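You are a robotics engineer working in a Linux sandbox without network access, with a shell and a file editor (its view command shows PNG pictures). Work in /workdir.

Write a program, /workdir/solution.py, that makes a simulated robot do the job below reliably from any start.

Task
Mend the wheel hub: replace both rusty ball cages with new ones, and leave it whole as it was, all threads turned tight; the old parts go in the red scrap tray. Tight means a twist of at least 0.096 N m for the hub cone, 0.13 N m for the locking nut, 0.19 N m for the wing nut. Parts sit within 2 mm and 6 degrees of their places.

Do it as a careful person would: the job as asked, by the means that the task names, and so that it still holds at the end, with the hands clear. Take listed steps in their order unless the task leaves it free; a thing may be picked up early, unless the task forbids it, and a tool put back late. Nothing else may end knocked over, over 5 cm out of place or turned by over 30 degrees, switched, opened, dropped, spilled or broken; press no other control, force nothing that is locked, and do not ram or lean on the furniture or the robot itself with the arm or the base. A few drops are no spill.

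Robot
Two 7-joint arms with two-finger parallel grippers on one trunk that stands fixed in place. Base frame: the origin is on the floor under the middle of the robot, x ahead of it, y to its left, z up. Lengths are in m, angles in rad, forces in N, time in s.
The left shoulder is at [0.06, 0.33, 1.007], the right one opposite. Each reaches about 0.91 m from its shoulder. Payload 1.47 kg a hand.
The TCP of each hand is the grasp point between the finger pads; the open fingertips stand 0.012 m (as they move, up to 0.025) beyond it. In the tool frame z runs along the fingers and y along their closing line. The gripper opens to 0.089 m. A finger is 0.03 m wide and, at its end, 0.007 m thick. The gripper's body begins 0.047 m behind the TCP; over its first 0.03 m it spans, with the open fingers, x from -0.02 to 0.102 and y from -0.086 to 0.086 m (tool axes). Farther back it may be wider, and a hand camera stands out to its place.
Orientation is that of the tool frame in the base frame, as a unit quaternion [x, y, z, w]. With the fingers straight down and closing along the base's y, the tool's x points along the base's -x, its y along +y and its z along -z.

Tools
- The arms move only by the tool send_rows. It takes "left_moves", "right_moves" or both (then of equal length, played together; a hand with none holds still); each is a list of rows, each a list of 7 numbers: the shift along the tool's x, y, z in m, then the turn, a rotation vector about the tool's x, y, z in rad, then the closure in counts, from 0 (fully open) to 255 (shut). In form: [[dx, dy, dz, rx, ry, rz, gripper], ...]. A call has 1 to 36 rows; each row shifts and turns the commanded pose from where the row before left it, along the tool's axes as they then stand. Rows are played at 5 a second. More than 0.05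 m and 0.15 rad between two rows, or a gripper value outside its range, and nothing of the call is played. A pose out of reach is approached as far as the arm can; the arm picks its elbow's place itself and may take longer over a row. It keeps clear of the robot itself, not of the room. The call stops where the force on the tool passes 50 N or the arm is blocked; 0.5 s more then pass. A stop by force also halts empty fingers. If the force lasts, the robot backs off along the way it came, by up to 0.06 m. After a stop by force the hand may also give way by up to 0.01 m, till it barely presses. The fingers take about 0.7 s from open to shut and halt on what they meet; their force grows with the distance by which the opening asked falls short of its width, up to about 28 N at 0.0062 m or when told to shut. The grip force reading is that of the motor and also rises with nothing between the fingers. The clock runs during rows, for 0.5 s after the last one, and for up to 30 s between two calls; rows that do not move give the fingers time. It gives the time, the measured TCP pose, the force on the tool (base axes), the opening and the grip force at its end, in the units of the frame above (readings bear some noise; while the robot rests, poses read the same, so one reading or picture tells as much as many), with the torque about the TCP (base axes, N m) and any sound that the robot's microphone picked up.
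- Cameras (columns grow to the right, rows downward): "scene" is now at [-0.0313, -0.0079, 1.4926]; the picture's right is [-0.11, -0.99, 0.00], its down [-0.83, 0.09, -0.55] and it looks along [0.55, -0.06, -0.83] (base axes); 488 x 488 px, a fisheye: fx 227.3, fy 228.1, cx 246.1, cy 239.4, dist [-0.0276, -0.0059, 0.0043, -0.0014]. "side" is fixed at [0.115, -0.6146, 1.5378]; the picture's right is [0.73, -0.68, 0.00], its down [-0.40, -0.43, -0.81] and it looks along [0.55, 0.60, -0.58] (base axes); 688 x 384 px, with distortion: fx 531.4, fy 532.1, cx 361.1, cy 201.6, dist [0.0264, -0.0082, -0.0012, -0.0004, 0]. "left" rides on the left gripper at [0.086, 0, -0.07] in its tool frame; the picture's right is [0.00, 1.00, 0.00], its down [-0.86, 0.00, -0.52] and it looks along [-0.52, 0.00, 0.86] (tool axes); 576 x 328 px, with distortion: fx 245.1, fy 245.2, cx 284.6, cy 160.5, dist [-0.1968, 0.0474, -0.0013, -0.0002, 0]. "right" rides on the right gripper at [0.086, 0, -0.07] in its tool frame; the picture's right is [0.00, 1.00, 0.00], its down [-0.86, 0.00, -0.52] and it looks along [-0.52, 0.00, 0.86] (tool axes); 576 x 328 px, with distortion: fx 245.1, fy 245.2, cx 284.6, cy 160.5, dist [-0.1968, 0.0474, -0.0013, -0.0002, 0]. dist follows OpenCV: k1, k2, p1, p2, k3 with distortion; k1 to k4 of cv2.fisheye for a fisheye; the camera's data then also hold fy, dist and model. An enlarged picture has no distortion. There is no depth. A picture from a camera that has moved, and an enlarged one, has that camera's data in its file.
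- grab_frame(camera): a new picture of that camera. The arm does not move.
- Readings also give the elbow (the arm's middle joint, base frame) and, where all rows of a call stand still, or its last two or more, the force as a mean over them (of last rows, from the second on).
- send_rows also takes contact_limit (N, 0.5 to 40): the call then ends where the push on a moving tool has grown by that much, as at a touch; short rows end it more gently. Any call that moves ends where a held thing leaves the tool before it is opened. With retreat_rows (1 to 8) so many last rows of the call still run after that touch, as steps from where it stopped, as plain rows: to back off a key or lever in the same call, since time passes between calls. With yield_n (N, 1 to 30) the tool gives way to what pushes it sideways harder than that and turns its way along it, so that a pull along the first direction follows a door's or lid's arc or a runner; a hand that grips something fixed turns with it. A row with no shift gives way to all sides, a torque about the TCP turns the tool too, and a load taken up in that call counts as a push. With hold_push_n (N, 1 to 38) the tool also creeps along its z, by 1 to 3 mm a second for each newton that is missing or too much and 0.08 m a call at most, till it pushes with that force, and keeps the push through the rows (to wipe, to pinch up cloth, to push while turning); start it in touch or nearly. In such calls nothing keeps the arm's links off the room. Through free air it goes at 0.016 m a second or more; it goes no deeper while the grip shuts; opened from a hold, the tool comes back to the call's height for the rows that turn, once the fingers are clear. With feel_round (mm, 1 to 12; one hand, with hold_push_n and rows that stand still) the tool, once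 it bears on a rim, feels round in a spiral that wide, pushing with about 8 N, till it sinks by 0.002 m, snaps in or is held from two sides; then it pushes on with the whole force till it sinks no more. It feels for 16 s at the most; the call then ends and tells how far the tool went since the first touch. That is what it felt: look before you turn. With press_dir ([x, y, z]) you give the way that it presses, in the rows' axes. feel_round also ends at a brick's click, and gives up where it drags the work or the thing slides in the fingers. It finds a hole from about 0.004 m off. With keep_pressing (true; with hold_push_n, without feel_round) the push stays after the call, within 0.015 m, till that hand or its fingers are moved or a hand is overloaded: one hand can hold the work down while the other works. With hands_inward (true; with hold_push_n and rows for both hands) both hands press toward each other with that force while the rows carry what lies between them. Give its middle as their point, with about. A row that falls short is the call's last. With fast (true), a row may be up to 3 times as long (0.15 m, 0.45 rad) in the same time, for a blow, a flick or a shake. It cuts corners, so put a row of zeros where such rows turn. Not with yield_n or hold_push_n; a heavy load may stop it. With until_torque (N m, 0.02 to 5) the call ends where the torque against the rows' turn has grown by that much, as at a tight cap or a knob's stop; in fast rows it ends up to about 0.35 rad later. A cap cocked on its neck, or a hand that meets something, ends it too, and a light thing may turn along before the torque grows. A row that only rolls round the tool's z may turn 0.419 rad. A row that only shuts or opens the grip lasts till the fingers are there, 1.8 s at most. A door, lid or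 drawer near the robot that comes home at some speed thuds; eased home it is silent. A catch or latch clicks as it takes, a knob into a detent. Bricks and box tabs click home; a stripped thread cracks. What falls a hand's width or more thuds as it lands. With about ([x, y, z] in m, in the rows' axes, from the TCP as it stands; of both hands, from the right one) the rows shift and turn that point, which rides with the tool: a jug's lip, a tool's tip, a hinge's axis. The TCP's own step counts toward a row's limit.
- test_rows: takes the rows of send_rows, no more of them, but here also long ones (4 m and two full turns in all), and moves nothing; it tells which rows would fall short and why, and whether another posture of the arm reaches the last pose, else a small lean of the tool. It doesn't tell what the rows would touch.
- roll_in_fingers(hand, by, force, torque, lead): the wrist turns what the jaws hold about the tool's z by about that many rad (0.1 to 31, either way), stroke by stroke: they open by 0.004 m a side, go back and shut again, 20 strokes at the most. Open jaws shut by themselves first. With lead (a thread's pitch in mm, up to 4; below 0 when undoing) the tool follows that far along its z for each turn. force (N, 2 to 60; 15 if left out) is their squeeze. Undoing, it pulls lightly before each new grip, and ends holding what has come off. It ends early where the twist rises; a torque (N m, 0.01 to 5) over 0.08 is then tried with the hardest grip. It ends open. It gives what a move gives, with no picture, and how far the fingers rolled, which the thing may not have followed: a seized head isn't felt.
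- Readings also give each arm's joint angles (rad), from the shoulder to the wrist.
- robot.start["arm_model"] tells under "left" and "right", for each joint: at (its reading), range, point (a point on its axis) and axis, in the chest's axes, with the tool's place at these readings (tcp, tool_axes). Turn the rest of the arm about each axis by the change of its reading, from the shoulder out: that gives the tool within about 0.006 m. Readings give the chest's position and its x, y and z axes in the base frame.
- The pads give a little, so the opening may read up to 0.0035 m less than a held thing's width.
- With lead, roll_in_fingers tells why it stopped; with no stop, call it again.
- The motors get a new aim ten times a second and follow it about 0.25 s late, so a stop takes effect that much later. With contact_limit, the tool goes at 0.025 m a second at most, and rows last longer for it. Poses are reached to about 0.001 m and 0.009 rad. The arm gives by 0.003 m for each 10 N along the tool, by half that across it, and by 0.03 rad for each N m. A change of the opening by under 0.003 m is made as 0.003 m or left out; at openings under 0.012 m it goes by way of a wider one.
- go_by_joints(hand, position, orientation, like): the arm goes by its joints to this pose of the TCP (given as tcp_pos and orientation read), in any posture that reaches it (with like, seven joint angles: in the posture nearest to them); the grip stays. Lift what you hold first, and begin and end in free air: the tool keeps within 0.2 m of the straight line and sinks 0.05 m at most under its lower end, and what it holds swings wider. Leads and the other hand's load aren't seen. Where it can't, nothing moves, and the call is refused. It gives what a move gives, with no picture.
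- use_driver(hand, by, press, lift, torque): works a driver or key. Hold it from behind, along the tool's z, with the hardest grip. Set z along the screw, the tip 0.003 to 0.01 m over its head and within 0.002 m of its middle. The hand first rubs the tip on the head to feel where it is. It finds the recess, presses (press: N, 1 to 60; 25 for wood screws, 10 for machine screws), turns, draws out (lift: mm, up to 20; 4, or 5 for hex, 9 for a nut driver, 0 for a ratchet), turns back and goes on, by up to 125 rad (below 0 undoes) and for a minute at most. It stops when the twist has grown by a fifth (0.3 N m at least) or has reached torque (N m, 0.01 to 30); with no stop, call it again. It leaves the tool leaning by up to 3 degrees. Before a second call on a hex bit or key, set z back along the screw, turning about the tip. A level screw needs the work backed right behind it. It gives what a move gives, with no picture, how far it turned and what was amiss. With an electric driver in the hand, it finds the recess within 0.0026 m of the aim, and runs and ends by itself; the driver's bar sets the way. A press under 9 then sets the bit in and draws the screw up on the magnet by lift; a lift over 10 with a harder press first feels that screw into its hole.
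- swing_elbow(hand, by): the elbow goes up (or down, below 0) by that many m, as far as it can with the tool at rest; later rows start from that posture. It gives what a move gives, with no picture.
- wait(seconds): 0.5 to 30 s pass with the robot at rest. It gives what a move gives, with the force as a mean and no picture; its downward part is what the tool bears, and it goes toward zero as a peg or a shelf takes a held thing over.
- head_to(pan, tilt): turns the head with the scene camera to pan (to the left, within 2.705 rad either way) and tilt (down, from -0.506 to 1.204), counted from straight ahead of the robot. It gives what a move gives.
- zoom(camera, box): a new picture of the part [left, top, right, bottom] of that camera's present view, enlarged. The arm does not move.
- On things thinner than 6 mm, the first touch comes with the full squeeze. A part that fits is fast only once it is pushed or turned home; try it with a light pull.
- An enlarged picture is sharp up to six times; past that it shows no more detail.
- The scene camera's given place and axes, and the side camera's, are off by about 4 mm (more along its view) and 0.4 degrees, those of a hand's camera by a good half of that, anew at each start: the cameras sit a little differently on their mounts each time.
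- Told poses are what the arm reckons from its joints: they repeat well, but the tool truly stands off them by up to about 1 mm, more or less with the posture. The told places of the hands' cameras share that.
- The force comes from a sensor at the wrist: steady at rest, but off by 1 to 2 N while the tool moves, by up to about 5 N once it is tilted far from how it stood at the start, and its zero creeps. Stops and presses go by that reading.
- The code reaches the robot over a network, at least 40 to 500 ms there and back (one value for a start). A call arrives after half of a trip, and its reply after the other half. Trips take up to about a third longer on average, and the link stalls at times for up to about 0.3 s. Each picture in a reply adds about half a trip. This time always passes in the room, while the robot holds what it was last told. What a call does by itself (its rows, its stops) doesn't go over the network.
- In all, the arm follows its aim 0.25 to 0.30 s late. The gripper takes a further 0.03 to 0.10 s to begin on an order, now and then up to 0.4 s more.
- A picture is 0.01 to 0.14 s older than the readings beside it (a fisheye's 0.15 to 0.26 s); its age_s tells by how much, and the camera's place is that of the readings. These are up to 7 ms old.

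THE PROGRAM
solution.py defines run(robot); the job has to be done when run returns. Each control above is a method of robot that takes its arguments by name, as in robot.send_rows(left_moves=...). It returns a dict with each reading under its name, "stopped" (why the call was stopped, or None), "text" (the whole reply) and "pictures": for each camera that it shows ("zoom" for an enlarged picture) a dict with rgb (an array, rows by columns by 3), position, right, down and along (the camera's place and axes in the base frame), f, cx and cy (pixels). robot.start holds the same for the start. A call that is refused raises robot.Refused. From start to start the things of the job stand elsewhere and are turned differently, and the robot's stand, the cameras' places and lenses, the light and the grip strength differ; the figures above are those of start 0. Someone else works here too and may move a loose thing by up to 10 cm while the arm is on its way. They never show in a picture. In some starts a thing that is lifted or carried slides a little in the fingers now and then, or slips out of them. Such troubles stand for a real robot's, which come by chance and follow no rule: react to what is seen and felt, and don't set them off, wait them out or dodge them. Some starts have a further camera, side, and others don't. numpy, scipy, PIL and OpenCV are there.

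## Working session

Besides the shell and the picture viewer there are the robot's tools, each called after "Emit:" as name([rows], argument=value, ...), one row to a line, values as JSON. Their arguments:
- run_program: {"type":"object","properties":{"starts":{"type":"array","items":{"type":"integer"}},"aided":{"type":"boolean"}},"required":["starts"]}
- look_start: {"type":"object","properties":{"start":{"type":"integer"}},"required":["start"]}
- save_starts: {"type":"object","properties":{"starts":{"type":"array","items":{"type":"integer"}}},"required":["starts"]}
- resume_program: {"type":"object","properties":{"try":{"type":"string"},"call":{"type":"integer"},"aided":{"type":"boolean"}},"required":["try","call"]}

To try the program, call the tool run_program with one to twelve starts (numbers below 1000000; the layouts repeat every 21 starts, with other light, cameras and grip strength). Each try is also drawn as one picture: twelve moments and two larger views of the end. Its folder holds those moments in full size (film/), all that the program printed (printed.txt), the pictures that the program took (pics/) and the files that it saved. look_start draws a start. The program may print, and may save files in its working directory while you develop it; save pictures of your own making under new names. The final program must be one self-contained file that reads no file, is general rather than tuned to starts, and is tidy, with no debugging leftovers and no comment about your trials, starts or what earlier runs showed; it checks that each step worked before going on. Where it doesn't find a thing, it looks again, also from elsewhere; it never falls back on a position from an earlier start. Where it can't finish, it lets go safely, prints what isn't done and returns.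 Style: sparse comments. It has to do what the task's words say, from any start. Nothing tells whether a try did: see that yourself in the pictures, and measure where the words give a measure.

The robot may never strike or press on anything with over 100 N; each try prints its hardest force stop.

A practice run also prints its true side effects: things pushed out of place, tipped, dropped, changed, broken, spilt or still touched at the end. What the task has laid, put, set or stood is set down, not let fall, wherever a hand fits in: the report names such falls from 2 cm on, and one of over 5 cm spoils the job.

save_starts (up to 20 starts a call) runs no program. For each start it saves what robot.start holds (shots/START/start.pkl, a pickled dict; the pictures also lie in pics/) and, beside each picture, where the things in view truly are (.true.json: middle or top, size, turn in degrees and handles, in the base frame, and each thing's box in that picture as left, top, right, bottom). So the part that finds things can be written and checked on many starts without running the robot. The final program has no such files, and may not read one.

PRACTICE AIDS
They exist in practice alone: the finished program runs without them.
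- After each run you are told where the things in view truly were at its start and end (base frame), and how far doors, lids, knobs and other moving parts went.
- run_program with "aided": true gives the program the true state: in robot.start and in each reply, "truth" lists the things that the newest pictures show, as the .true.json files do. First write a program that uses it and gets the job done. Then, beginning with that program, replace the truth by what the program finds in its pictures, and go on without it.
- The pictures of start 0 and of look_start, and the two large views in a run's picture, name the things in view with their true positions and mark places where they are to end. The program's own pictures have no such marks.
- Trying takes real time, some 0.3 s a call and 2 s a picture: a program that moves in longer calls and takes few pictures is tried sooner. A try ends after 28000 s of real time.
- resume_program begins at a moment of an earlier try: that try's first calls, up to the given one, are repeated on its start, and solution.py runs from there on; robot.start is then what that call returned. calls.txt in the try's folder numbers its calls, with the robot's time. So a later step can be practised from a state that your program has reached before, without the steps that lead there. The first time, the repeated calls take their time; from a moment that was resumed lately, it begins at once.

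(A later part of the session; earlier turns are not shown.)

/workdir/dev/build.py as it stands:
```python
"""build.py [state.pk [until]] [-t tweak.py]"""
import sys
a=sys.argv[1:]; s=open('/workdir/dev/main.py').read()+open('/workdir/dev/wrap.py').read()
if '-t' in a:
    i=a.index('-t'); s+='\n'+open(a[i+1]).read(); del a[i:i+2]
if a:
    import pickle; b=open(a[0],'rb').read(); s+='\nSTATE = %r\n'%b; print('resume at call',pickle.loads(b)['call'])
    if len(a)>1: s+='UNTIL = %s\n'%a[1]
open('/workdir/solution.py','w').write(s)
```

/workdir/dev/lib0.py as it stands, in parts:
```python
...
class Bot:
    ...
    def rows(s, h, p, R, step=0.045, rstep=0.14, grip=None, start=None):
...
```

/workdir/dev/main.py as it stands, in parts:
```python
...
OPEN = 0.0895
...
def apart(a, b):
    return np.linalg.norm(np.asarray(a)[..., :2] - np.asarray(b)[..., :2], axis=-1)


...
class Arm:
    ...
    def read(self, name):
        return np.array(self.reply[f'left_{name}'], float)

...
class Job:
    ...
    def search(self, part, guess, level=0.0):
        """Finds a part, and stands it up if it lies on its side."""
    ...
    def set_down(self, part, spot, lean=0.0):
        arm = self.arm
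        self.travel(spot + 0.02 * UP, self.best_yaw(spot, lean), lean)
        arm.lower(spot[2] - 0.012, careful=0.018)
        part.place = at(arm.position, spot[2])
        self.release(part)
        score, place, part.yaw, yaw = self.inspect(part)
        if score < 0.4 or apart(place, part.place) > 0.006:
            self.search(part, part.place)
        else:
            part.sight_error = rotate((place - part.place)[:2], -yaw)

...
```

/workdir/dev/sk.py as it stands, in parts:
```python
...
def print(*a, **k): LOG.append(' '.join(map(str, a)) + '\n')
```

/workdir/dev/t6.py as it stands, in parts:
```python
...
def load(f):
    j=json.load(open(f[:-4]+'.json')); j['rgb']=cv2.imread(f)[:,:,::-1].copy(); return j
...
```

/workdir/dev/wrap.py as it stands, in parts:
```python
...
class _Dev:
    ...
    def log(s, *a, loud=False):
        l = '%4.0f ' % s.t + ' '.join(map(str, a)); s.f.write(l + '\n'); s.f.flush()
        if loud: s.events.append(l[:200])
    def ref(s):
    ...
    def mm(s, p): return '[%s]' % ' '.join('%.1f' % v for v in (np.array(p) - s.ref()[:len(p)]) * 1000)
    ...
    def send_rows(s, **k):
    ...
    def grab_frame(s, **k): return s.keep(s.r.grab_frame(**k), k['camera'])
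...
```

```bash
cd /workdir && python - <<'EOF'
p='dev/main.py'; s=open(p).read()
a='''                self.search(part, part.place)
            grasp, place = self.grasp_for'''
assert a in s
s=s.replace(a,'''                self.search(part, part.place)
                blocked = []
            grasp, place = self.grasp_for''')
open(p,'w').write(s)
EOF
cat > dev/tw_slip.py <<'EOF'
def TWEAK(dev):
    """Lets go of chosen parts in mid carry and reports it as a slip."""
    seed = int(dev.start['pictures']['left']['rgb'].sum() % 99991); rng = np.random.default_rng(seed)
    PLANS = [[('locking nut', 'strip'), ('hub shell', 'strip'), ('new lower cage', 'fit')],
             [('upper rusty cage', 'strip'), ('hub shell', 'fit'), ('new upper cage', 'fit')],
             [('lower rusty cage', 'strip'), ('new lower cage', 'fit'), ('locking nut', 'fit')],
             [('locking nut', 'strip'), ('upper rusty cage', 'strip'), ('hub shell', 'strip'), ('new upper cage', 'fit')]]
    plan = list(globals().get('PLAN') or PLANS[seed % 4]); phase = ['']
    for n in ('strip', 'fit'):
        def wrap(f, n=n):
            def g(self, part): phase[0] = n; return f(self, part)
            return g
        setattr(Job, n, wrap(getattr(Job, n)))
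    f = dev.send_rows
    def g(**k):
        j = dev.job; rows = k.get('left_moves')
        if rows and j.held and (j.held.name, phase[0]) in plan and len(k) == 1 and len(rows) >= 4 and apart(j.arm.aim, j.arm.read('tcp_pos')) > 0.06:
            plan.remove((j.held.name, phase[0])); name = j.held.name
            i = int(rng.integers(1, len(rows) - 1)); c = int(round(255 * (1 - (j.held.width + 0.003) / OPEN)))
            dev.r.send_rows(left_moves=[r[:6] + [c if n >= i else r[6]] for n, r in enumerate(rows[:i + 3])])
            dev.r.wait(seconds=1.5)
            r = dict(f(left_moves=[[0] * 6 + [255]])); r['stopped'] = 'the held thing left the tool'
            tn = 'rusty ball cage' if 'rusty' in name else 'new ball cage' if 'new' in name else name
            T = [t for t in dev.r.grab_frame(camera='scene').get('truth', []) + r.get('truth', []) if t['name'] == tn and 'centre' in t]
            dev.log('DROP', name, sorted({(dev.mm(t['centre']), t['tilt']) for t in T}), loud=True)
            return r
        return f(**k)
    dev.send_rows = g
EOF
sed -i "s/if loud: s.events.append(l\[:200\])/if loud and '  \. ' not in l and 'SLIPPED' not in l: s.events.append(l[:110])/" dev/wrap.py
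python dev/build.py -t dev/tw_slip.py && python -c "import solution" && python - <<'EOF'
import pickle,glob
for d in sorted(glob.glob('/workdir/shots/*'),key=lambda s:int(s.split('/')[-1])):
    print(d.split('/')[-1],int(pickle.load(open(d+'/start.pkl','rb'))['pictures']['left']['rgb'].sum()%99991)%4,end='; ')
EOF
```

```text
0 3; 1 1; 2 0; 3 1; 4 3; 5 1; 6 2; 7 3; 8 1; 9 3; 10 1; 11 1; 12 3; 13 3; 14 2; 15 3; 16 2; 17 0; 18 2; 19 0; 43 3; 54 1; 55 0; 56 3; 57 3; 58 2; 59 0; 60 1; 61 3; 62 3; 63 2; 64 2; 65 2; 66 2; 67 0; 68 3; 69 2; 70 1; 71 1; 72 0; 
```

Emit:
run_program(starts=[0,1,2,6,10,16,17,43], aided=true)

```text
start 0: the program ran to its end; ended at 683 s after 335 calls; force stops 0; side effects: none; picture: runs/032_start0/film.png
truly, at the start (base frame, m): new ball cage middle [0.545, 0.0, 0.774], turned -90.0 degrees; hub shell middle [0.65, 0.15, 0.85], turned -90.0 degrees; new ball cage middle [0.545, -0.06, 0.774], turned -90.0 degrees; dust shield middle [0.65, 0.15, 0.898], turned -90.0 degrees; locking nut middle [0.65, 0.15, 0.909], turned -90.0 degrees; wing nut middle [0.65, 0.15, 0.925], turned -90.0 degrees; red scrap tray top [0.653, -0.016, 0.763], turned -19.0 degrees; red scrap tray middle [0.653, -0.016, 0.771], turned -19.0 degrees
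truly, at the end (base frame, m): new ball cage middle [0.545, 0.0, 0.774], turned -90.0 degrees; hub shell middle [0.924, 0.582, 0.776], turned 55.0 degrees; new ball cage middle [0.545, -0.06, 0.774], turned -90.0 degrees; dust shield middle [0.536, 0.09, 0.765], turned -97.0 degrees; hub cone middle [0.615, 0.349, 0.766], turned 61.0 degrees; locking nut middle [0.535, 0.149, 0.763], turned 160.0 degrees; wing nut middle [0.536, 0.209, 0.77], turned 173.0 degrees; rusty ball cage middle [0.65, 0.15, 0.814], turned -90.0 degrees; rusty ball cage middle [0.677, -0.026, 0.766], turned -104.0 degrees; red scrap tray top [0.653, -0.016, 0.763], turned -19.0 degrees; hub board middle [0.61, 0.15, 0.767], turned -90.0 degrees; axle jig middle [0.65, 0.15, 0.848], turned -90.0 degrees; spare pedal middle [0.53, -0.556, 0.761], turned -4.0 degrees; red scrap tray middle [0.653, -0.016, 0.771], turned -19.0 degrees
truly, parts that move: pliers handle turns from -6 (shut) to 32 (open) degrees: -0 at the start, -0 to -0 on the way, -0 at the end; fourth length of chain turns from -100 (shut) to 100 (open) degrees: 0 at the start, 0 to 0 on the way, -0 at the end; fifth length of chain turns from -100 (shut) to 100 (open) degrees: -0 at the start, -0 to -0 on the way, -0 at the end; third length of chain turns from -100 (shut) to 100 (open) degrees: -0 at the start, -0.1 to -0 on the way, -0.1 at the end; sixth length of chain turns from -100 (shut) to 100 (open) degrees: -0 at the start, -0 to -0 on the way, 0 at the end; derailleur cage turns from 0 (shut) to 70 (open) degrees: -0 at the start, -0 to -0 on the way, -0 at the end; second length of chain turns from -100 (shut) to 100 (open) degrees: 0 at the start, 0 to 0 on the way, 0 at the end; eighth length of chain turns from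 -100 (shut) to 100 (open) degrees: 0 at the start, 0 to 0 on the way, 0 at the end
Stopped: the hub shell is not to be seen. Not done: take off the hub shell, take off the lower rusty cage, fit the new lower cage, fit the hub shell, fit the new upper cage, fit the hub cone, fit the dust shield, fit the locking nut, fit the wing nut.
 242 ** SLIDE locking nut [-2.3 -4.5 19.2] tilt 0 w 0.0 at [-114.3 -0.2 19.7]
 242 DROP locking nut [('[-111.0 -3.9 4.9]', 0)]
 242 > search locking nut
 422 DROP hub shell [('[57.0 39.1 33.9]', 105)]
 422 > search hub shell
 438 > stand_up hub shell
 463 ** MOVED hub shell [57.0 42.1 33.9] [176.0 269.1 17.9] 59.0 90 hand [77.8 52.8 205.6]
 463 > search hub shell
 467 ** MOVED hub shell [176.0 269.1 17.9] [274.0 432.1 17.9] 55.0 90 hand [29.4 27.6 205.1]
 568 > search hub shell
turns [] calls 329 pics 91 dy -1.1 0.5 q7 -2.94 2.56 time 683 real 730

start 1: the program ran to its end; ended at 764 s after 371 calls; force stops 0; side effects: hb cage1 on the floor; picture: runs/032_start1/film.png
truly, at the start (base frame, m): new ball cage middle [0.545, 0.1, 0.774], turned -90.0 degrees; hub shell middle [0.65, 0.25, 0.85], turned -90.0 degrees; new ball cage middle [0.545, 0.04, 0.774], turned -90.0 degrees; dust shield middle [0.65, 0.25, 0.898], turned -90.0 degrees; locking nut middle [0.65, 0.25, 0.909], turned -90.0 degrees; wing nut middle [0.65, 0.25, 0.925], turned -90.0 degrees; red scrap tray top [0.642, 0.066, 0.763], turned 98.0 degrees; red scrap tray middle [0.642, 0.066, 0.771], turned 98.0 degrees
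truly, at the end (base frame, m): 
truly, parts that move: spare pedal platform turns from 0 (shut) to 360 (open) degrees: 0 at the start, 0 to 0 on the way, 0 at the end; pliers handle turns from -6 (shut) to 32 (open) degrees: -0 at the start, -0 to -0 on the way, -0 at the end; fourth length of chain turns from -100 (shut) to 100 (open) degrees: 0 at the start, 0 to 0 on the way, 0 at the end; fifth length of chain turns from -100 (shut) to 100 (open) degrees: -0 at the start, -0 to -0 on the way, -0 at the end; third length of chain turns from -100 (shut) to 100 (open) degrees: -0 at the start, -0 to -0 on the way, -0 at the end; derailleur cage turns from 0 (shut) to 70 (open) degrees: -0 at the start, -0 to -0 on the way, -0 at the end; second length of chain turns from -100 (shut) to 100 (open) degrees: -0 at the start, -0 to -0 on the way, -0 at the end
Stopped: the new lower cage is not to be seen. Not done: fit the new lower cage, fit the hub shell, fit the new upper cage, fit the hub cone, fit the dust shield, fit the locking nut, fit the wing nut.
 250 DROP locking nut [('[-115.5 3.7 5.3]', 0)]
 250 > search locking nut
 440 ** SLIDE hub shell [55.7 -1.7 61.4] tilt 0 w 0.0 at [-35.2 280.4 82.2]
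 440 DROP hub shell [('[-36.5 278.7 37.3]', 0)]
 440 > search hub shell
 525 DROP new lower cage []
 525 > search new lower cage
 604 < grip new lower cage False place None undone 0.00 err None true []
 605 < take new lower cage False place None undone 0.00 err None true []
 605 > follow_jig 
 623 < grip new lower cage False place None undone 0.00 err None true []
 625 < take new lower cage False place None undone 0.00 err None true []
 625 > follow_jig 
 645 < grip new lower cage False place None undone 0.00 err None true []
turns [] calls 362 pics 89 dy -2.7 0.6 q7 -2.97 2.58 time 764 real 825

start 2: the program ran to its end; ended at 1104 s after 490 calls; force stops 0; side effects: hb old1 was dropped, not set down; picture: runs/032_start2/film.png
truly, at the start (base frame, m): new ball cage middle [0.545, -0.1, 0.774], turned -90.0 degrees; hub shell middle [0.65, 0.05, 0.85], turned -90.0 degrees; new ball cage middle [0.545, -0.16, 0.774], turned -90.0 degrees; dust shield middle [0.65, 0.05, 0.898], turned -90.0 degrees; locking nut middle [0.65, 0.05, 0.909], turned -90.0 degrees; wing nut middle [0.65, 0.05, 0.925], turned -90.0 degrees; red scrap tray top [0.665, -0.18, 0.763], turned -90.0 degrees
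truly, at the end (base frame, m): new ball cage middle [0.65, 0.05, 0.886], turned -103.0 degrees; hub shell middle [0.649, 0.05, 0.85], turned -161.0 degrees; new ball cage middle [0.65, 0.05, 0.814], turned -90.0 degrees; dust shield middle [0.65, 0.05, 0.898], turned -87.0 degrees; hub cone middle [0.65, 0.05, 0.894], turned -14.0 degrees; locking nut middle [0.65, 0.05, 0.909], turned 161.0 degrees; wing nut middle [0.65, 0.05, 0.925], turned 65.0 degrees; rusty ball cage middle [0.665, -0.157, 0.766], turned -113.0 degrees; rusty ball cage middle [0.665, -0.2, 0.766], turned -170.0 degrees; red scrap tray top [0.665, -0.179, 0.763], turned -89.0 degrees; hub board middle [0.61, 0.05, 0.767], turned -90.0 degrees; axle jig middle [0.65, 0.05, 0.848], turned -89.0 degrees
truly, parts that move: pliers handle turns from -6 (shut) to 32 (open) degrees: -0 at the start, -0 to -0 on the way, -0 at the end; fourth length of chain turns from -100 (shut) to 100 (open) degrees: 0 at the start, 0 to 0 on the way, 0 at the end; fifth length of chain turns from -100 (shut) to 100 (open) degrees: -0 at the start, -0 to -0 on the way, -0 at the end; third length of chain turns from -100 (shut) to 100 (open) degrees: -0 at the start, -0 to -0 on the way, -0 at the end; sixth length of chain turns from -100 (shut) to 100 (open) degrees: -0 at the start, -0 to -0 on the way, -0 at the end; seventh length of chain turns from -100 (shut) to 100 (open) degrees: 0 at the start, 0 to 0 on the way, 0 at the end; derailleur cage turns from 0 (shut) to 70 (open) degrees: -0 at the start, -0 to -0 on the way, -0 at the end; second length of chain turns from -100 (shut) to 100 (open) degrees: -0 at the start, -0 to -0 on the way, -0 at the end
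The hub is mended.
 259 DROP locking nut [('[-115.7 1.5 4.5]', 0)]
 259 > search locking nut
 407 DROP upper rusty cage [('[13.3 -208.5 7.5]', 180)]
 407 > search upper rusty cage
 478 ** MOVED hub cone [-34.7 200.5 7.5] [-42.7 199.5 7.5] 85.0 0 hand [-34.9 279.1 204.0]
 478 DROP hub shell [('[6.3 269.5 25.5]', 90)]
 478 > search hub shell
 486 > stand_up hub shell
 509 ** SLIDE hub shell [ 6.9 -0.7 24.1] tilt 179 w 0.022 at [-124.6 194.0 249.6]
 676 DROP new upper cage [('[-1.7 0.5 55.5]', 0), ('[-48.7 -86.5 3.5]', 180)]
 676 > search new upper cage
turns ['-0.02', '-0.03', '-0.01'] calls 478 pics 56 dy -1.7 0.4 q7 -2.94 2.60 time 1104 real 1565

start 6: the program ran to its end; ended at 426 s after 201 calls; force stops 0; side effects: none; picture: runs/032_start6/film.png
truly, at the start (base frame, m): new ball cage middle [0.595, 0.0, 0.774], turned -90.0 degrees; hub shell middle [0.7, 0.15, 0.85], turned -90.0 degrees; new ball cage middle [0.595, -0.06, 0.774], turned -90.0 degrees; dust shield middle [0.7, 0.15, 0.898], turned -90.0 degrees; locking nut middle [0.7, 0.15, 0.909], turned -90.0 degrees; wing nut middle [0.7, 0.15, 0.925], turned -90.0 degrees; red scrap tray top [0.715, -0.08, 0.763], turned -90.0 degrees; hub board middle [0.66, 0.15, 0.767], turned -90.0 degrees
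truly, at the end (base frame, m): new ball cage middle [0.595, 0.0, 0.774], turned -90.0 degrees; hub shell middle [0.7, 0.15, 0.85], turned -90.0 degrees; new ball cage middle [0.595, -0.06, 0.774], turned -90.0 degrees; dust shield middle [0.586, 0.089, 0.765], turned -90.0 degrees; hub cone middle [0.666, 0.35, 0.766], turned 60.0 degrees; locking nut middle [0.585, 0.15, 0.763], turned 163.0 degrees; wing nut middle [0.585, 0.21, 0.77], turned 174.0 degrees; rusty ball cage middle [0.639, -0.067, 0.762], turned 153.0 degrees; red scrap tray top [0.715, -0.08, 0.763], turned -90.0 degrees; hub board middle [0.66, 0.15, 0.767], turned -90.0 degrees; axle jig middle [0.7, 0.15, 0.848], turned -90.0 degrees
truly, parts that move: pliers handle turns from -6 (shut) to 32 (open) degrees: -0 at the start, -0 to -0 on the way, -0 at the end; fourth length of chain turns from -100 (shut) to 100 (open) degrees: 0 at the start, 0 to 0 on the way, 0 at the end; fifth length of chain turns from -100 (shut) to 100 (open) degrees: -0 at the start, -0 to -0 on the way, -0 at the end; third length of chain turns from -100 (shut) to 100 (open) degrees: -0 at the start, -0 to -0 on the way, -0 at the end; sixth length of chain turns from -100 (shut) to 100 (open) degrees: -0 at the start, -0 to -0 on the way, -0 at the end; seventh length of chain turns from -100 (shut) to 100 (open) degrees: 0 at the start, 0 to 0 on the way, 0 at the end
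Stopped: the tray takes no cage. Not done: take off the upper rusty cage, take off the hub shell, take off the lower rusty cage, fit the new lower cage, fit the hub shell, fit the new upper cage, fit the hub cone, fit the dust shield, fit the locking nut, fit the wing nut.
 364 DROP upper rusty cage [('[10.0 -103.7 3.6]', 0)]
 364 > search upper rusty cage
turns [] calls 198 pics 34 dy -0.2 0.3 q7 -2.77 2.64 time 426 real 533

start 10: the program ran to its end; ended at 751 s after 318 calls; force stops 0; side effects: hb old1 was dropped, not set down; picture: runs/032_start10/film.png
truly, at the start (base frame, m): new ball cage middle [0.595, -0.05, 0.774], turned -90.0 degrees; hub shell middle [0.7, 0.1, 0.85], turned -90.0 degrees; new ball cage middle [0.595, -0.11, 0.774], turned -90.0 degrees; dust shield middle [0.7, 0.1, 0.898], turned -90.0 degrees; locking nut middle [0.7, 0.1, 0.909], turned -90.0 degrees; wing nut middle [0.7, 0.1, 0.925], turned -90.0 degrees; red scrap tray top [0.715, -0.13, 0.763], turned -90.0 degrees
truly, at the end (base frame, m): new ball cage middle [0.595, -0.05, 0.774], turned -90.0 degrees; hub shell middle [0.691, 0.236, 0.785], turned 172.0 degrees; new ball cage middle [0.7, 0.1, 0.814], turned -93.0 degrees; dust shield middle [0.586, 0.04, 0.765], turned -96.0 degrees; hub cone middle [0.666, 0.3, 0.766], turned 56.0 degrees; locking nut middle [0.586, 0.1, 0.763], turned 158.0 degrees; wing nut middle [0.586, 0.161, 0.77], turned 171.0 degrees; rusty ball cage middle [0.713, -0.105, 0.766], turned -120.0 degrees; rusty ball cage middle [0.714, -0.15, 0.766], turned -101.0 degrees; red scrap tray top [0.717, -0.128, 0.763], turned -90.0 degrees; hub board middle [0.66, 0.1, 0.767], turned -90.0 degrees; axle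 jig middle [0.7, 0.1, 0.848], turned -90.0 degrees
truly, parts that move: pliers handle turns from -6 (shut) to 32 (open) degrees: -0 at the start, -0 to -0 on the way, -0 at the end; fourth length of chain turns from -100 (shut) to 100 (open) degrees: 0 at the start, 0 to 0 on the way, 0 at the end; fifth length of chain turns from -100 (shut) to 100 (open) degrees: -0 at the start, -0 to -0 on the way, -0 at the end; third length of chain turns from -100 (shut) to 100 (open) degrees: -0 at the start, -0 to -0 on the way, -0 at the end; sixth length of chain turns from -100 (shut) to 100 (open) degrees: -0 at the start, -0 to -0 on the way, -0 at the end; second length of chain turns from -100 (shut) to 100 (open) degrees: -0 at the start, -0 to -0 on the way, -0 at the end; derailleur cage turns from 0 (shut) to 70 (open) degrees: -0 at the start, -0 to -0 on the way, -0 at the end
Stopped: the hub shell gives no hold. Not done: fit the hub shell, fit the new upper cage, fit the hub cone, fit the dust shield, fit the locking nut, fit the wing nut.
 366 ** SLIDE upper rusty cage [-30.3   3.7  18.7] tilt 0 w 0.0 at [12.5 -251.6 39.5]
 366 DROP upper rusty cage [('[7.3 -253.5 8.4]', 0)]
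 366 > search upper rusty cage
 530 DROP hub shell [('[-14.7 135.5 27.4]', 90)]
 544 < grip hub shell False place None undone 0.00 err [-1.1  0.2] true [('[-14.7 135.5 27.4]', 172.0, 90)]
 546 < take hub shell False place None undone 0.00 err [-1.1  0.2] true [('[-14.7 135.5 27.4]', 172.0, 90)]
 546 > follow_jig 
 563 < grip hub shell False place None undone 0.00 err [-1.1  0.2] true [('[-14.7 135.5 27.4]', 172.0, 90)]
 565 < take hub shell False place None undone 0.00 err [-1.1  0.2] true [('[-14.7 135.5 27.4]', 172.0, 90)]
 565 > follow_jig 
 582 < grip hub shell False place None undone 0.00 err [-1.1  0.2] true [('[-14.7 135.5 27.4]', 172.0, 90)]
 584 < take hub shell False place None undone 0.00 err [-1.1  0.2] true [('[-14.7 135.5 27.4]', 172.0, 90)]
 584 > follow_jig 
 598 < grip hub shell False place None undone 0.00 err [-1.1  0.2] true [('[-14.7 135.5 27.4]', 172.0, 90)]
turns [] calls 312 pics 54 dy -0.8 1.9 q7 -3.00 2.72 time 750 real 819

start 16: the program ran to its end; ended at 820 s after 381 calls; force stops 0; side effects: none; picture: runs/032_start16/film.png
truly, at the start (base frame, m): new ball cage middle [0.595, -0.05, 0.774], turned -90.0 degrees; hub shell middle [0.7, 0.1, 0.85], turned -90.0 degrees; new ball cage middle [0.595, -0.11, 0.774], turned -90.0 degrees; dust shield middle [0.7, 0.1, 0.898], turned -90.0 degrees; locking nut middle [0.7, 0.1, 0.909], turned -90.0 degrees; wing nut middle [0.7, 0.1, 0.925], turned -90.0 degrees; red scrap tray top [0.715, -0.13, 0.763], turned -90.0 degrees
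truly, at the end (base frame, m): new ball cage middle [0.595, -0.05, 0.774], turned -90.0 degrees; hub shell middle [0.665, 0.38, 0.795], turned -74.0 degrees; new ball cage middle [0.622, -0.053, 0.762], turned -107.0 degrees; dust shield middle [0.586, 0.039, 0.765], turned -94.0 degrees; hub cone middle [0.665, 0.299, 0.766], turned 56.0 degrees; locking nut middle [0.586, 0.1, 0.763], turned 158.0 degrees; wing nut middle [0.603, 0.212, 0.77], turned 168.0 degrees; rusty ball cage middle [0.717, -0.11, 0.766], turned -120.0 degrees; rusty ball cage middle [0.715, -0.156, 0.766], turned -107.0 degrees; red scrap tray top [0.715, -0.13, 0.763], turned -90.0 degrees; hub board middle [0.66, 0.1, 0.767], turned -90.0 degrees; axle jig middle [0.7, 0.1, 0.848], turned -90.0 degrees
truly, parts that move: pliers handle turns from -6 (shut) to 32 (open) degrees: -0 at the start, -0 to -0 on the way, -0 at the end; fourth length of chain turns from -100 (shut) to 100 (open) degrees: 0 at the start, 0 to 0 on the way, 0 at the end; fifth length of chain turns from -100 (shut) to 100 (open) degrees: -0 at the start, -0 to -0 on the way, -0 at the end; third length of chain turns from -100 (shut) to 100 (open) degrees: -0 at the start, -0 to -0 on the way, -0 at the end; sixth length of chain turns from -100 (shut) to 100 (open) degrees: -0 at the start, -0 to -0 on the way, -0 at the end; seventh length of chain turns from -100 (shut) to 100 (open) degrees: 0 at the start, 0 to 0 on the way, 0 at the end; second length of chain turns from -100 (shut) to 100 (open) degrees: -0 at the start, -0 to -0 on the way, -0 at the end; derailleur cage turns from 0 (shut) to 70 (open) degrees: -0 at the start, -0 to -0 on the way, -0 at the end
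Stopped: the new lower cage is not to be seen. Not done: fit the new lower cage, fit the hub shell, fit the new upper cage, fit the hub cone, fit the dust shield, fit the locking nut, fit the wing nut.
 251 ** MOVED wing nut [-113.9 59.9 12.4] [-96.9 111.9 12.4] 168.0 0 hand [-114.7 0.0 50.7]
 251 DROP locking nut [('[-113.9 0.9 5.4]', 0)]
 251 > search locking nut
 440 DROP hub shell [('[-33.9 267.9 37.4]', 0)]
 440 > search hub shell
 525 DROP new lower cage [('[-104.9 -150.1 16.4]', 0), ('[-77.9 -153.1 4.4]', 0)]
 525 > search new lower cage
 644 < grip new lower cage False place None undone 0.00 err None true [('[-104.9 -150.1 16.4]', -90.0, 0), ('[
 645 < take new lower cage False place None undone 0.00 err None true [('[-104.9 -150.1 16.4]', -90.0, 0), ('[
 645 > follow_jig 
 667 < grip new lower cage False place None undone 0.00 err None true [('[-104.9 -150.1 16.4]', -90.0, 0), ('[
 668 < take new lower cage False place None undone 0.00 err None true [('[-104.9 -150.1 16.4]', -90.0, 0), ('[
 668 > follow_jig 
 687 < grip new lower cage False place None undone 0.00 err None true [('[-104.9 -150.1 16.4]', -90.0, 0), ('[
turns [] calls 372 pics 93 dy -0.9 0.7 q7 -2.76 2.72 time 820 real 837

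start 17: the program ran to its end; ended at 534 s after 227 calls; force stops 0; side effects: hb old0 was dropped, not set down; picture: runs/032_start17/film.png
truly, at the start (base frame, m): new ball cage middle [0.545, -0.05, 0.774], turned -90.0 degrees; hub shell middle [0.65, 0.1, 0.85], turned -90.0 degrees; new ball cage middle [0.545, -0.11, 0.774], turned -90.0 degrees; dust shield middle [0.65, 0.1, 0.898], turned -90.0 degrees; locking nut middle [0.65, 0.1, 0.909], turned -90.0 degrees; wing nut middle [0.65, 0.1, 0.925], turned -90.0 degrees; red scrap tray top [0.665, -0.13, 0.763], turned -90.0 degrees; hub board middle [0.61, 0.1, 0.767], turned -90.0 degrees; red scrap tray middle [0.665, -0.13, 0.771], turned -90.0 degrees
truly, at the end (base frame, m): new ball cage middle [0.545, -0.05, 0.774], turned -90.0 degrees; hub shell middle [0.616, 0.38, 0.795], turned -64.0 degrees; new ball cage middle [0.545, -0.11, 0.774], turned -90.0 degrees; dust shield middle [0.535, 0.041, 0.765], turned -88.0 degrees; hub cone middle [0.615, 0.3, 0.766], turned 56.0 degrees; locking nut middle [0.535, 0.1, 0.763], turned 159.0 degrees; wing nut middle [0.535, 0.16, 0.77], turned 168.0 degrees; rusty ball cage middle [0.644, -0.089, 0.766], turned -116.0 degrees; rusty ball cage middle [0.662, -0.154, 0.766], turned -109.0 degrees; red scrap tray top [0.665, -0.13, 0.763], turned -90.0 degrees; hub board middle [0.61, 0.1, 0.767], turned -90.0 degrees; axle jig middle [0.65, 0.1, 0.848], turned -90.0 degrees
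truly, parts that move: pliers handle turns from -6 (shut) to 32 (open) degrees: -0 at the start, -0 to -0 on the way, -0 at the end; fourth length of chain turns from -100 (shut) to 100 (open) degrees: 0 at the start, 0 to 0 on the way, 0 at the end; fifth length of chain turns from -100 (shut) to 100 (open) degrees: -0 at the start, -0 to -0 on the way, -0 at the end; third length of chain turns from -100 (shut) to 100 (open) degrees: -0 at the start, -0 to -0 on the way, -0 at the end; sixth length of chain turns from -100 (shut) to 100 (open) degrees: -0 at the start, -0 to -0 on the way, -0 at the end; second length of chain turns from -100 (shut) to 100 (open) degrees: -0 at the start, -0 to -0 on the way, -0 at the end; derailleur cage turns from 0 (shut) to 70 (open) degrees: -0 at the start, -0 to -0 on the way, -0 at the end
Stopped: the lower rusty cage gives no hold. Not done: take off the lower rusty cage, fit the new lower cage, fit the hub shell, fit the new upper cage, fit the hub cone, fit the dust shield, fit the locking nut, fit the wing nut.
 447 DROP lower rusty cage [('[12.0 -254.2 8.4]', 0)]
 447 > search lower rusty cage
turns [] calls 224 pics 33 dy -1.4 0.5 q7 -2.86 2.56 time 534 real 620

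start 43: the program ran to its end; ended at 595 s after 251 calls; force stops 0; side effects: none; picture: runs/032_start43/film.png
truly, at the start (base frame, m): new ball cage middle [0.545, 0.1, 0.774], turned -90.0 degrees; hub shell middle [0.65, 0.25, 0.85], turned -90.0 degrees; new ball cage middle [0.545, 0.04, 0.774], turned -90.0 degrees; dust shield middle [0.65, 0.25, 0.898], turned -90.0 degrees; locking nut middle [0.65, 0.25, 0.909], turned -90.0 degrees; wing nut middle [0.65, 0.25, 0.925], turned -90.0 degrees; red scrap tray top [0.642, 0.066, 0.763], turned 98.0 degrees; hub board middle [0.61, 0.25, 0.767], turned -90.0 degrees; axle jig middle [0.65, 0.25, 0.848], turned -90.0 degrees; red scrap tray middle [0.642, 0.066, 0.771], turned 98.0 degrees
truly, at the end (base frame, m): new ball cage middle [0.545, 0.1, 0.774], turned -90.0 degrees; hub shell middle [0.601, 0.348, 0.784], turned -97.0 degrees; new ball cage middle [0.545, 0.04, 0.774], turned -90.0 degrees; dust shield middle [0.535, 0.189, 0.765], turned -89.0 degrees; hub cone middle [0.563, 0.458, 0.766], turned 87.0 degrees; locking nut middle [0.534, 0.249, 0.763], turned -129.0 degrees; wing nut middle [0.535, 0.31, 0.77], turned 176.0 degrees; rusty ball cage middle [0.65, 0.25, 0.814], turned -90.0 degrees; rusty ball cage middle [0.649, 0.042, 0.766], turned -106.0 degrees; red scrap tray top [0.642, 0.066, 0.763], turned 98.0 degrees; hub board middle [0.61, 0.25, 0.767], turned -90.0 degrees; axle jig middle [0.65, 0.25, 0.848], turned -90.0 degrees; spare pedal middle [0.53, -0.456, 0.761], turned -4.0 degrees; spare pedal platform middle [0.526, -0.511, 0.761], turned to 0.0 degrees (shut 0.0, open 360.0)
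truly, parts that move: spare pedal platform turns from 0 (shut) to 360 (open) degrees: 0 at the start, 0 to 0 on the way, 0 at the end; pliers handle turns from -6 (shut) to 32 (open) degrees: -0 at the start, -0 to -0 on the way, -0 at the end; fourth length of chain turns from -100 (shut) to 100 (open) degrees: 0 at the start, 0 to 0 on the way, 0 at the end; fifth length of chain turns from -100 (shut) to 100 (open) degrees: -0 at the start, -0 to -0 on the way, -0 at the end; third length of chain turns from -100 (shut) to 100 (open) degrees: -0 at the start, -0 to -0 on the way, -0 at the end; derailleur cage turns from 0 (shut) to 70 (open) degrees: -0 at the start, -0 to -0 on the way, -0 at the end; second length of chain turns from -100 (shut) to 100 (open) degrees: -0 at the start, -0 to -0 on the way, -0 at the end
Stopped: the hub shell gives no hold. Not done: take off the hub shell, take off the lower rusty cage, fit the new lower cage, fit the hub shell, fit the new upper cage, fit the hub cone, fit the dust shield, fit the locking nut, fit the wing nut.
 253 DROP locking nut [('[-114.3 0.9 4.4]', 0)]
 253 > search locking nut
 440 ** MOVED hub cone [-36.3 200.9 7.4] [-87.3 208.9 7.4] 87.0 0 hand [-36.3 279.9 204.9]
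 440 DROP hub shell [('[-39.3 99.9 26.4]', 90)]
 440 > search hub shell
 460 > stand_up hub shell
turns [] calls 245 pics 42 dy -1.1 0.6 q7 -2.92 2.62 time 595 real 662
```

```bash
cd /workdir && cp dev/main_031.py solution.py && wc -l solution.py dev/main.py && ls runs | tail -30 && diff dev/main_031.py dev/main.py | wc -l
```

```text
 1030 solution.py
 1091 dev/main.py
 2121 total
028_start50
028_start51
028_start52
028_start53
030_start10
030_start12
030_start2
030_start3
030_start43
030_start5
030_start6
030_start8
031_start100
031_start101
031_start102
031_start103
031_start104
031_start105
031_start106
031_start107
031_start108
031_start109
032_start0
032_start1
032_start10
032_start16
032_start17
032_start2
032_start43
032_start6
340
```

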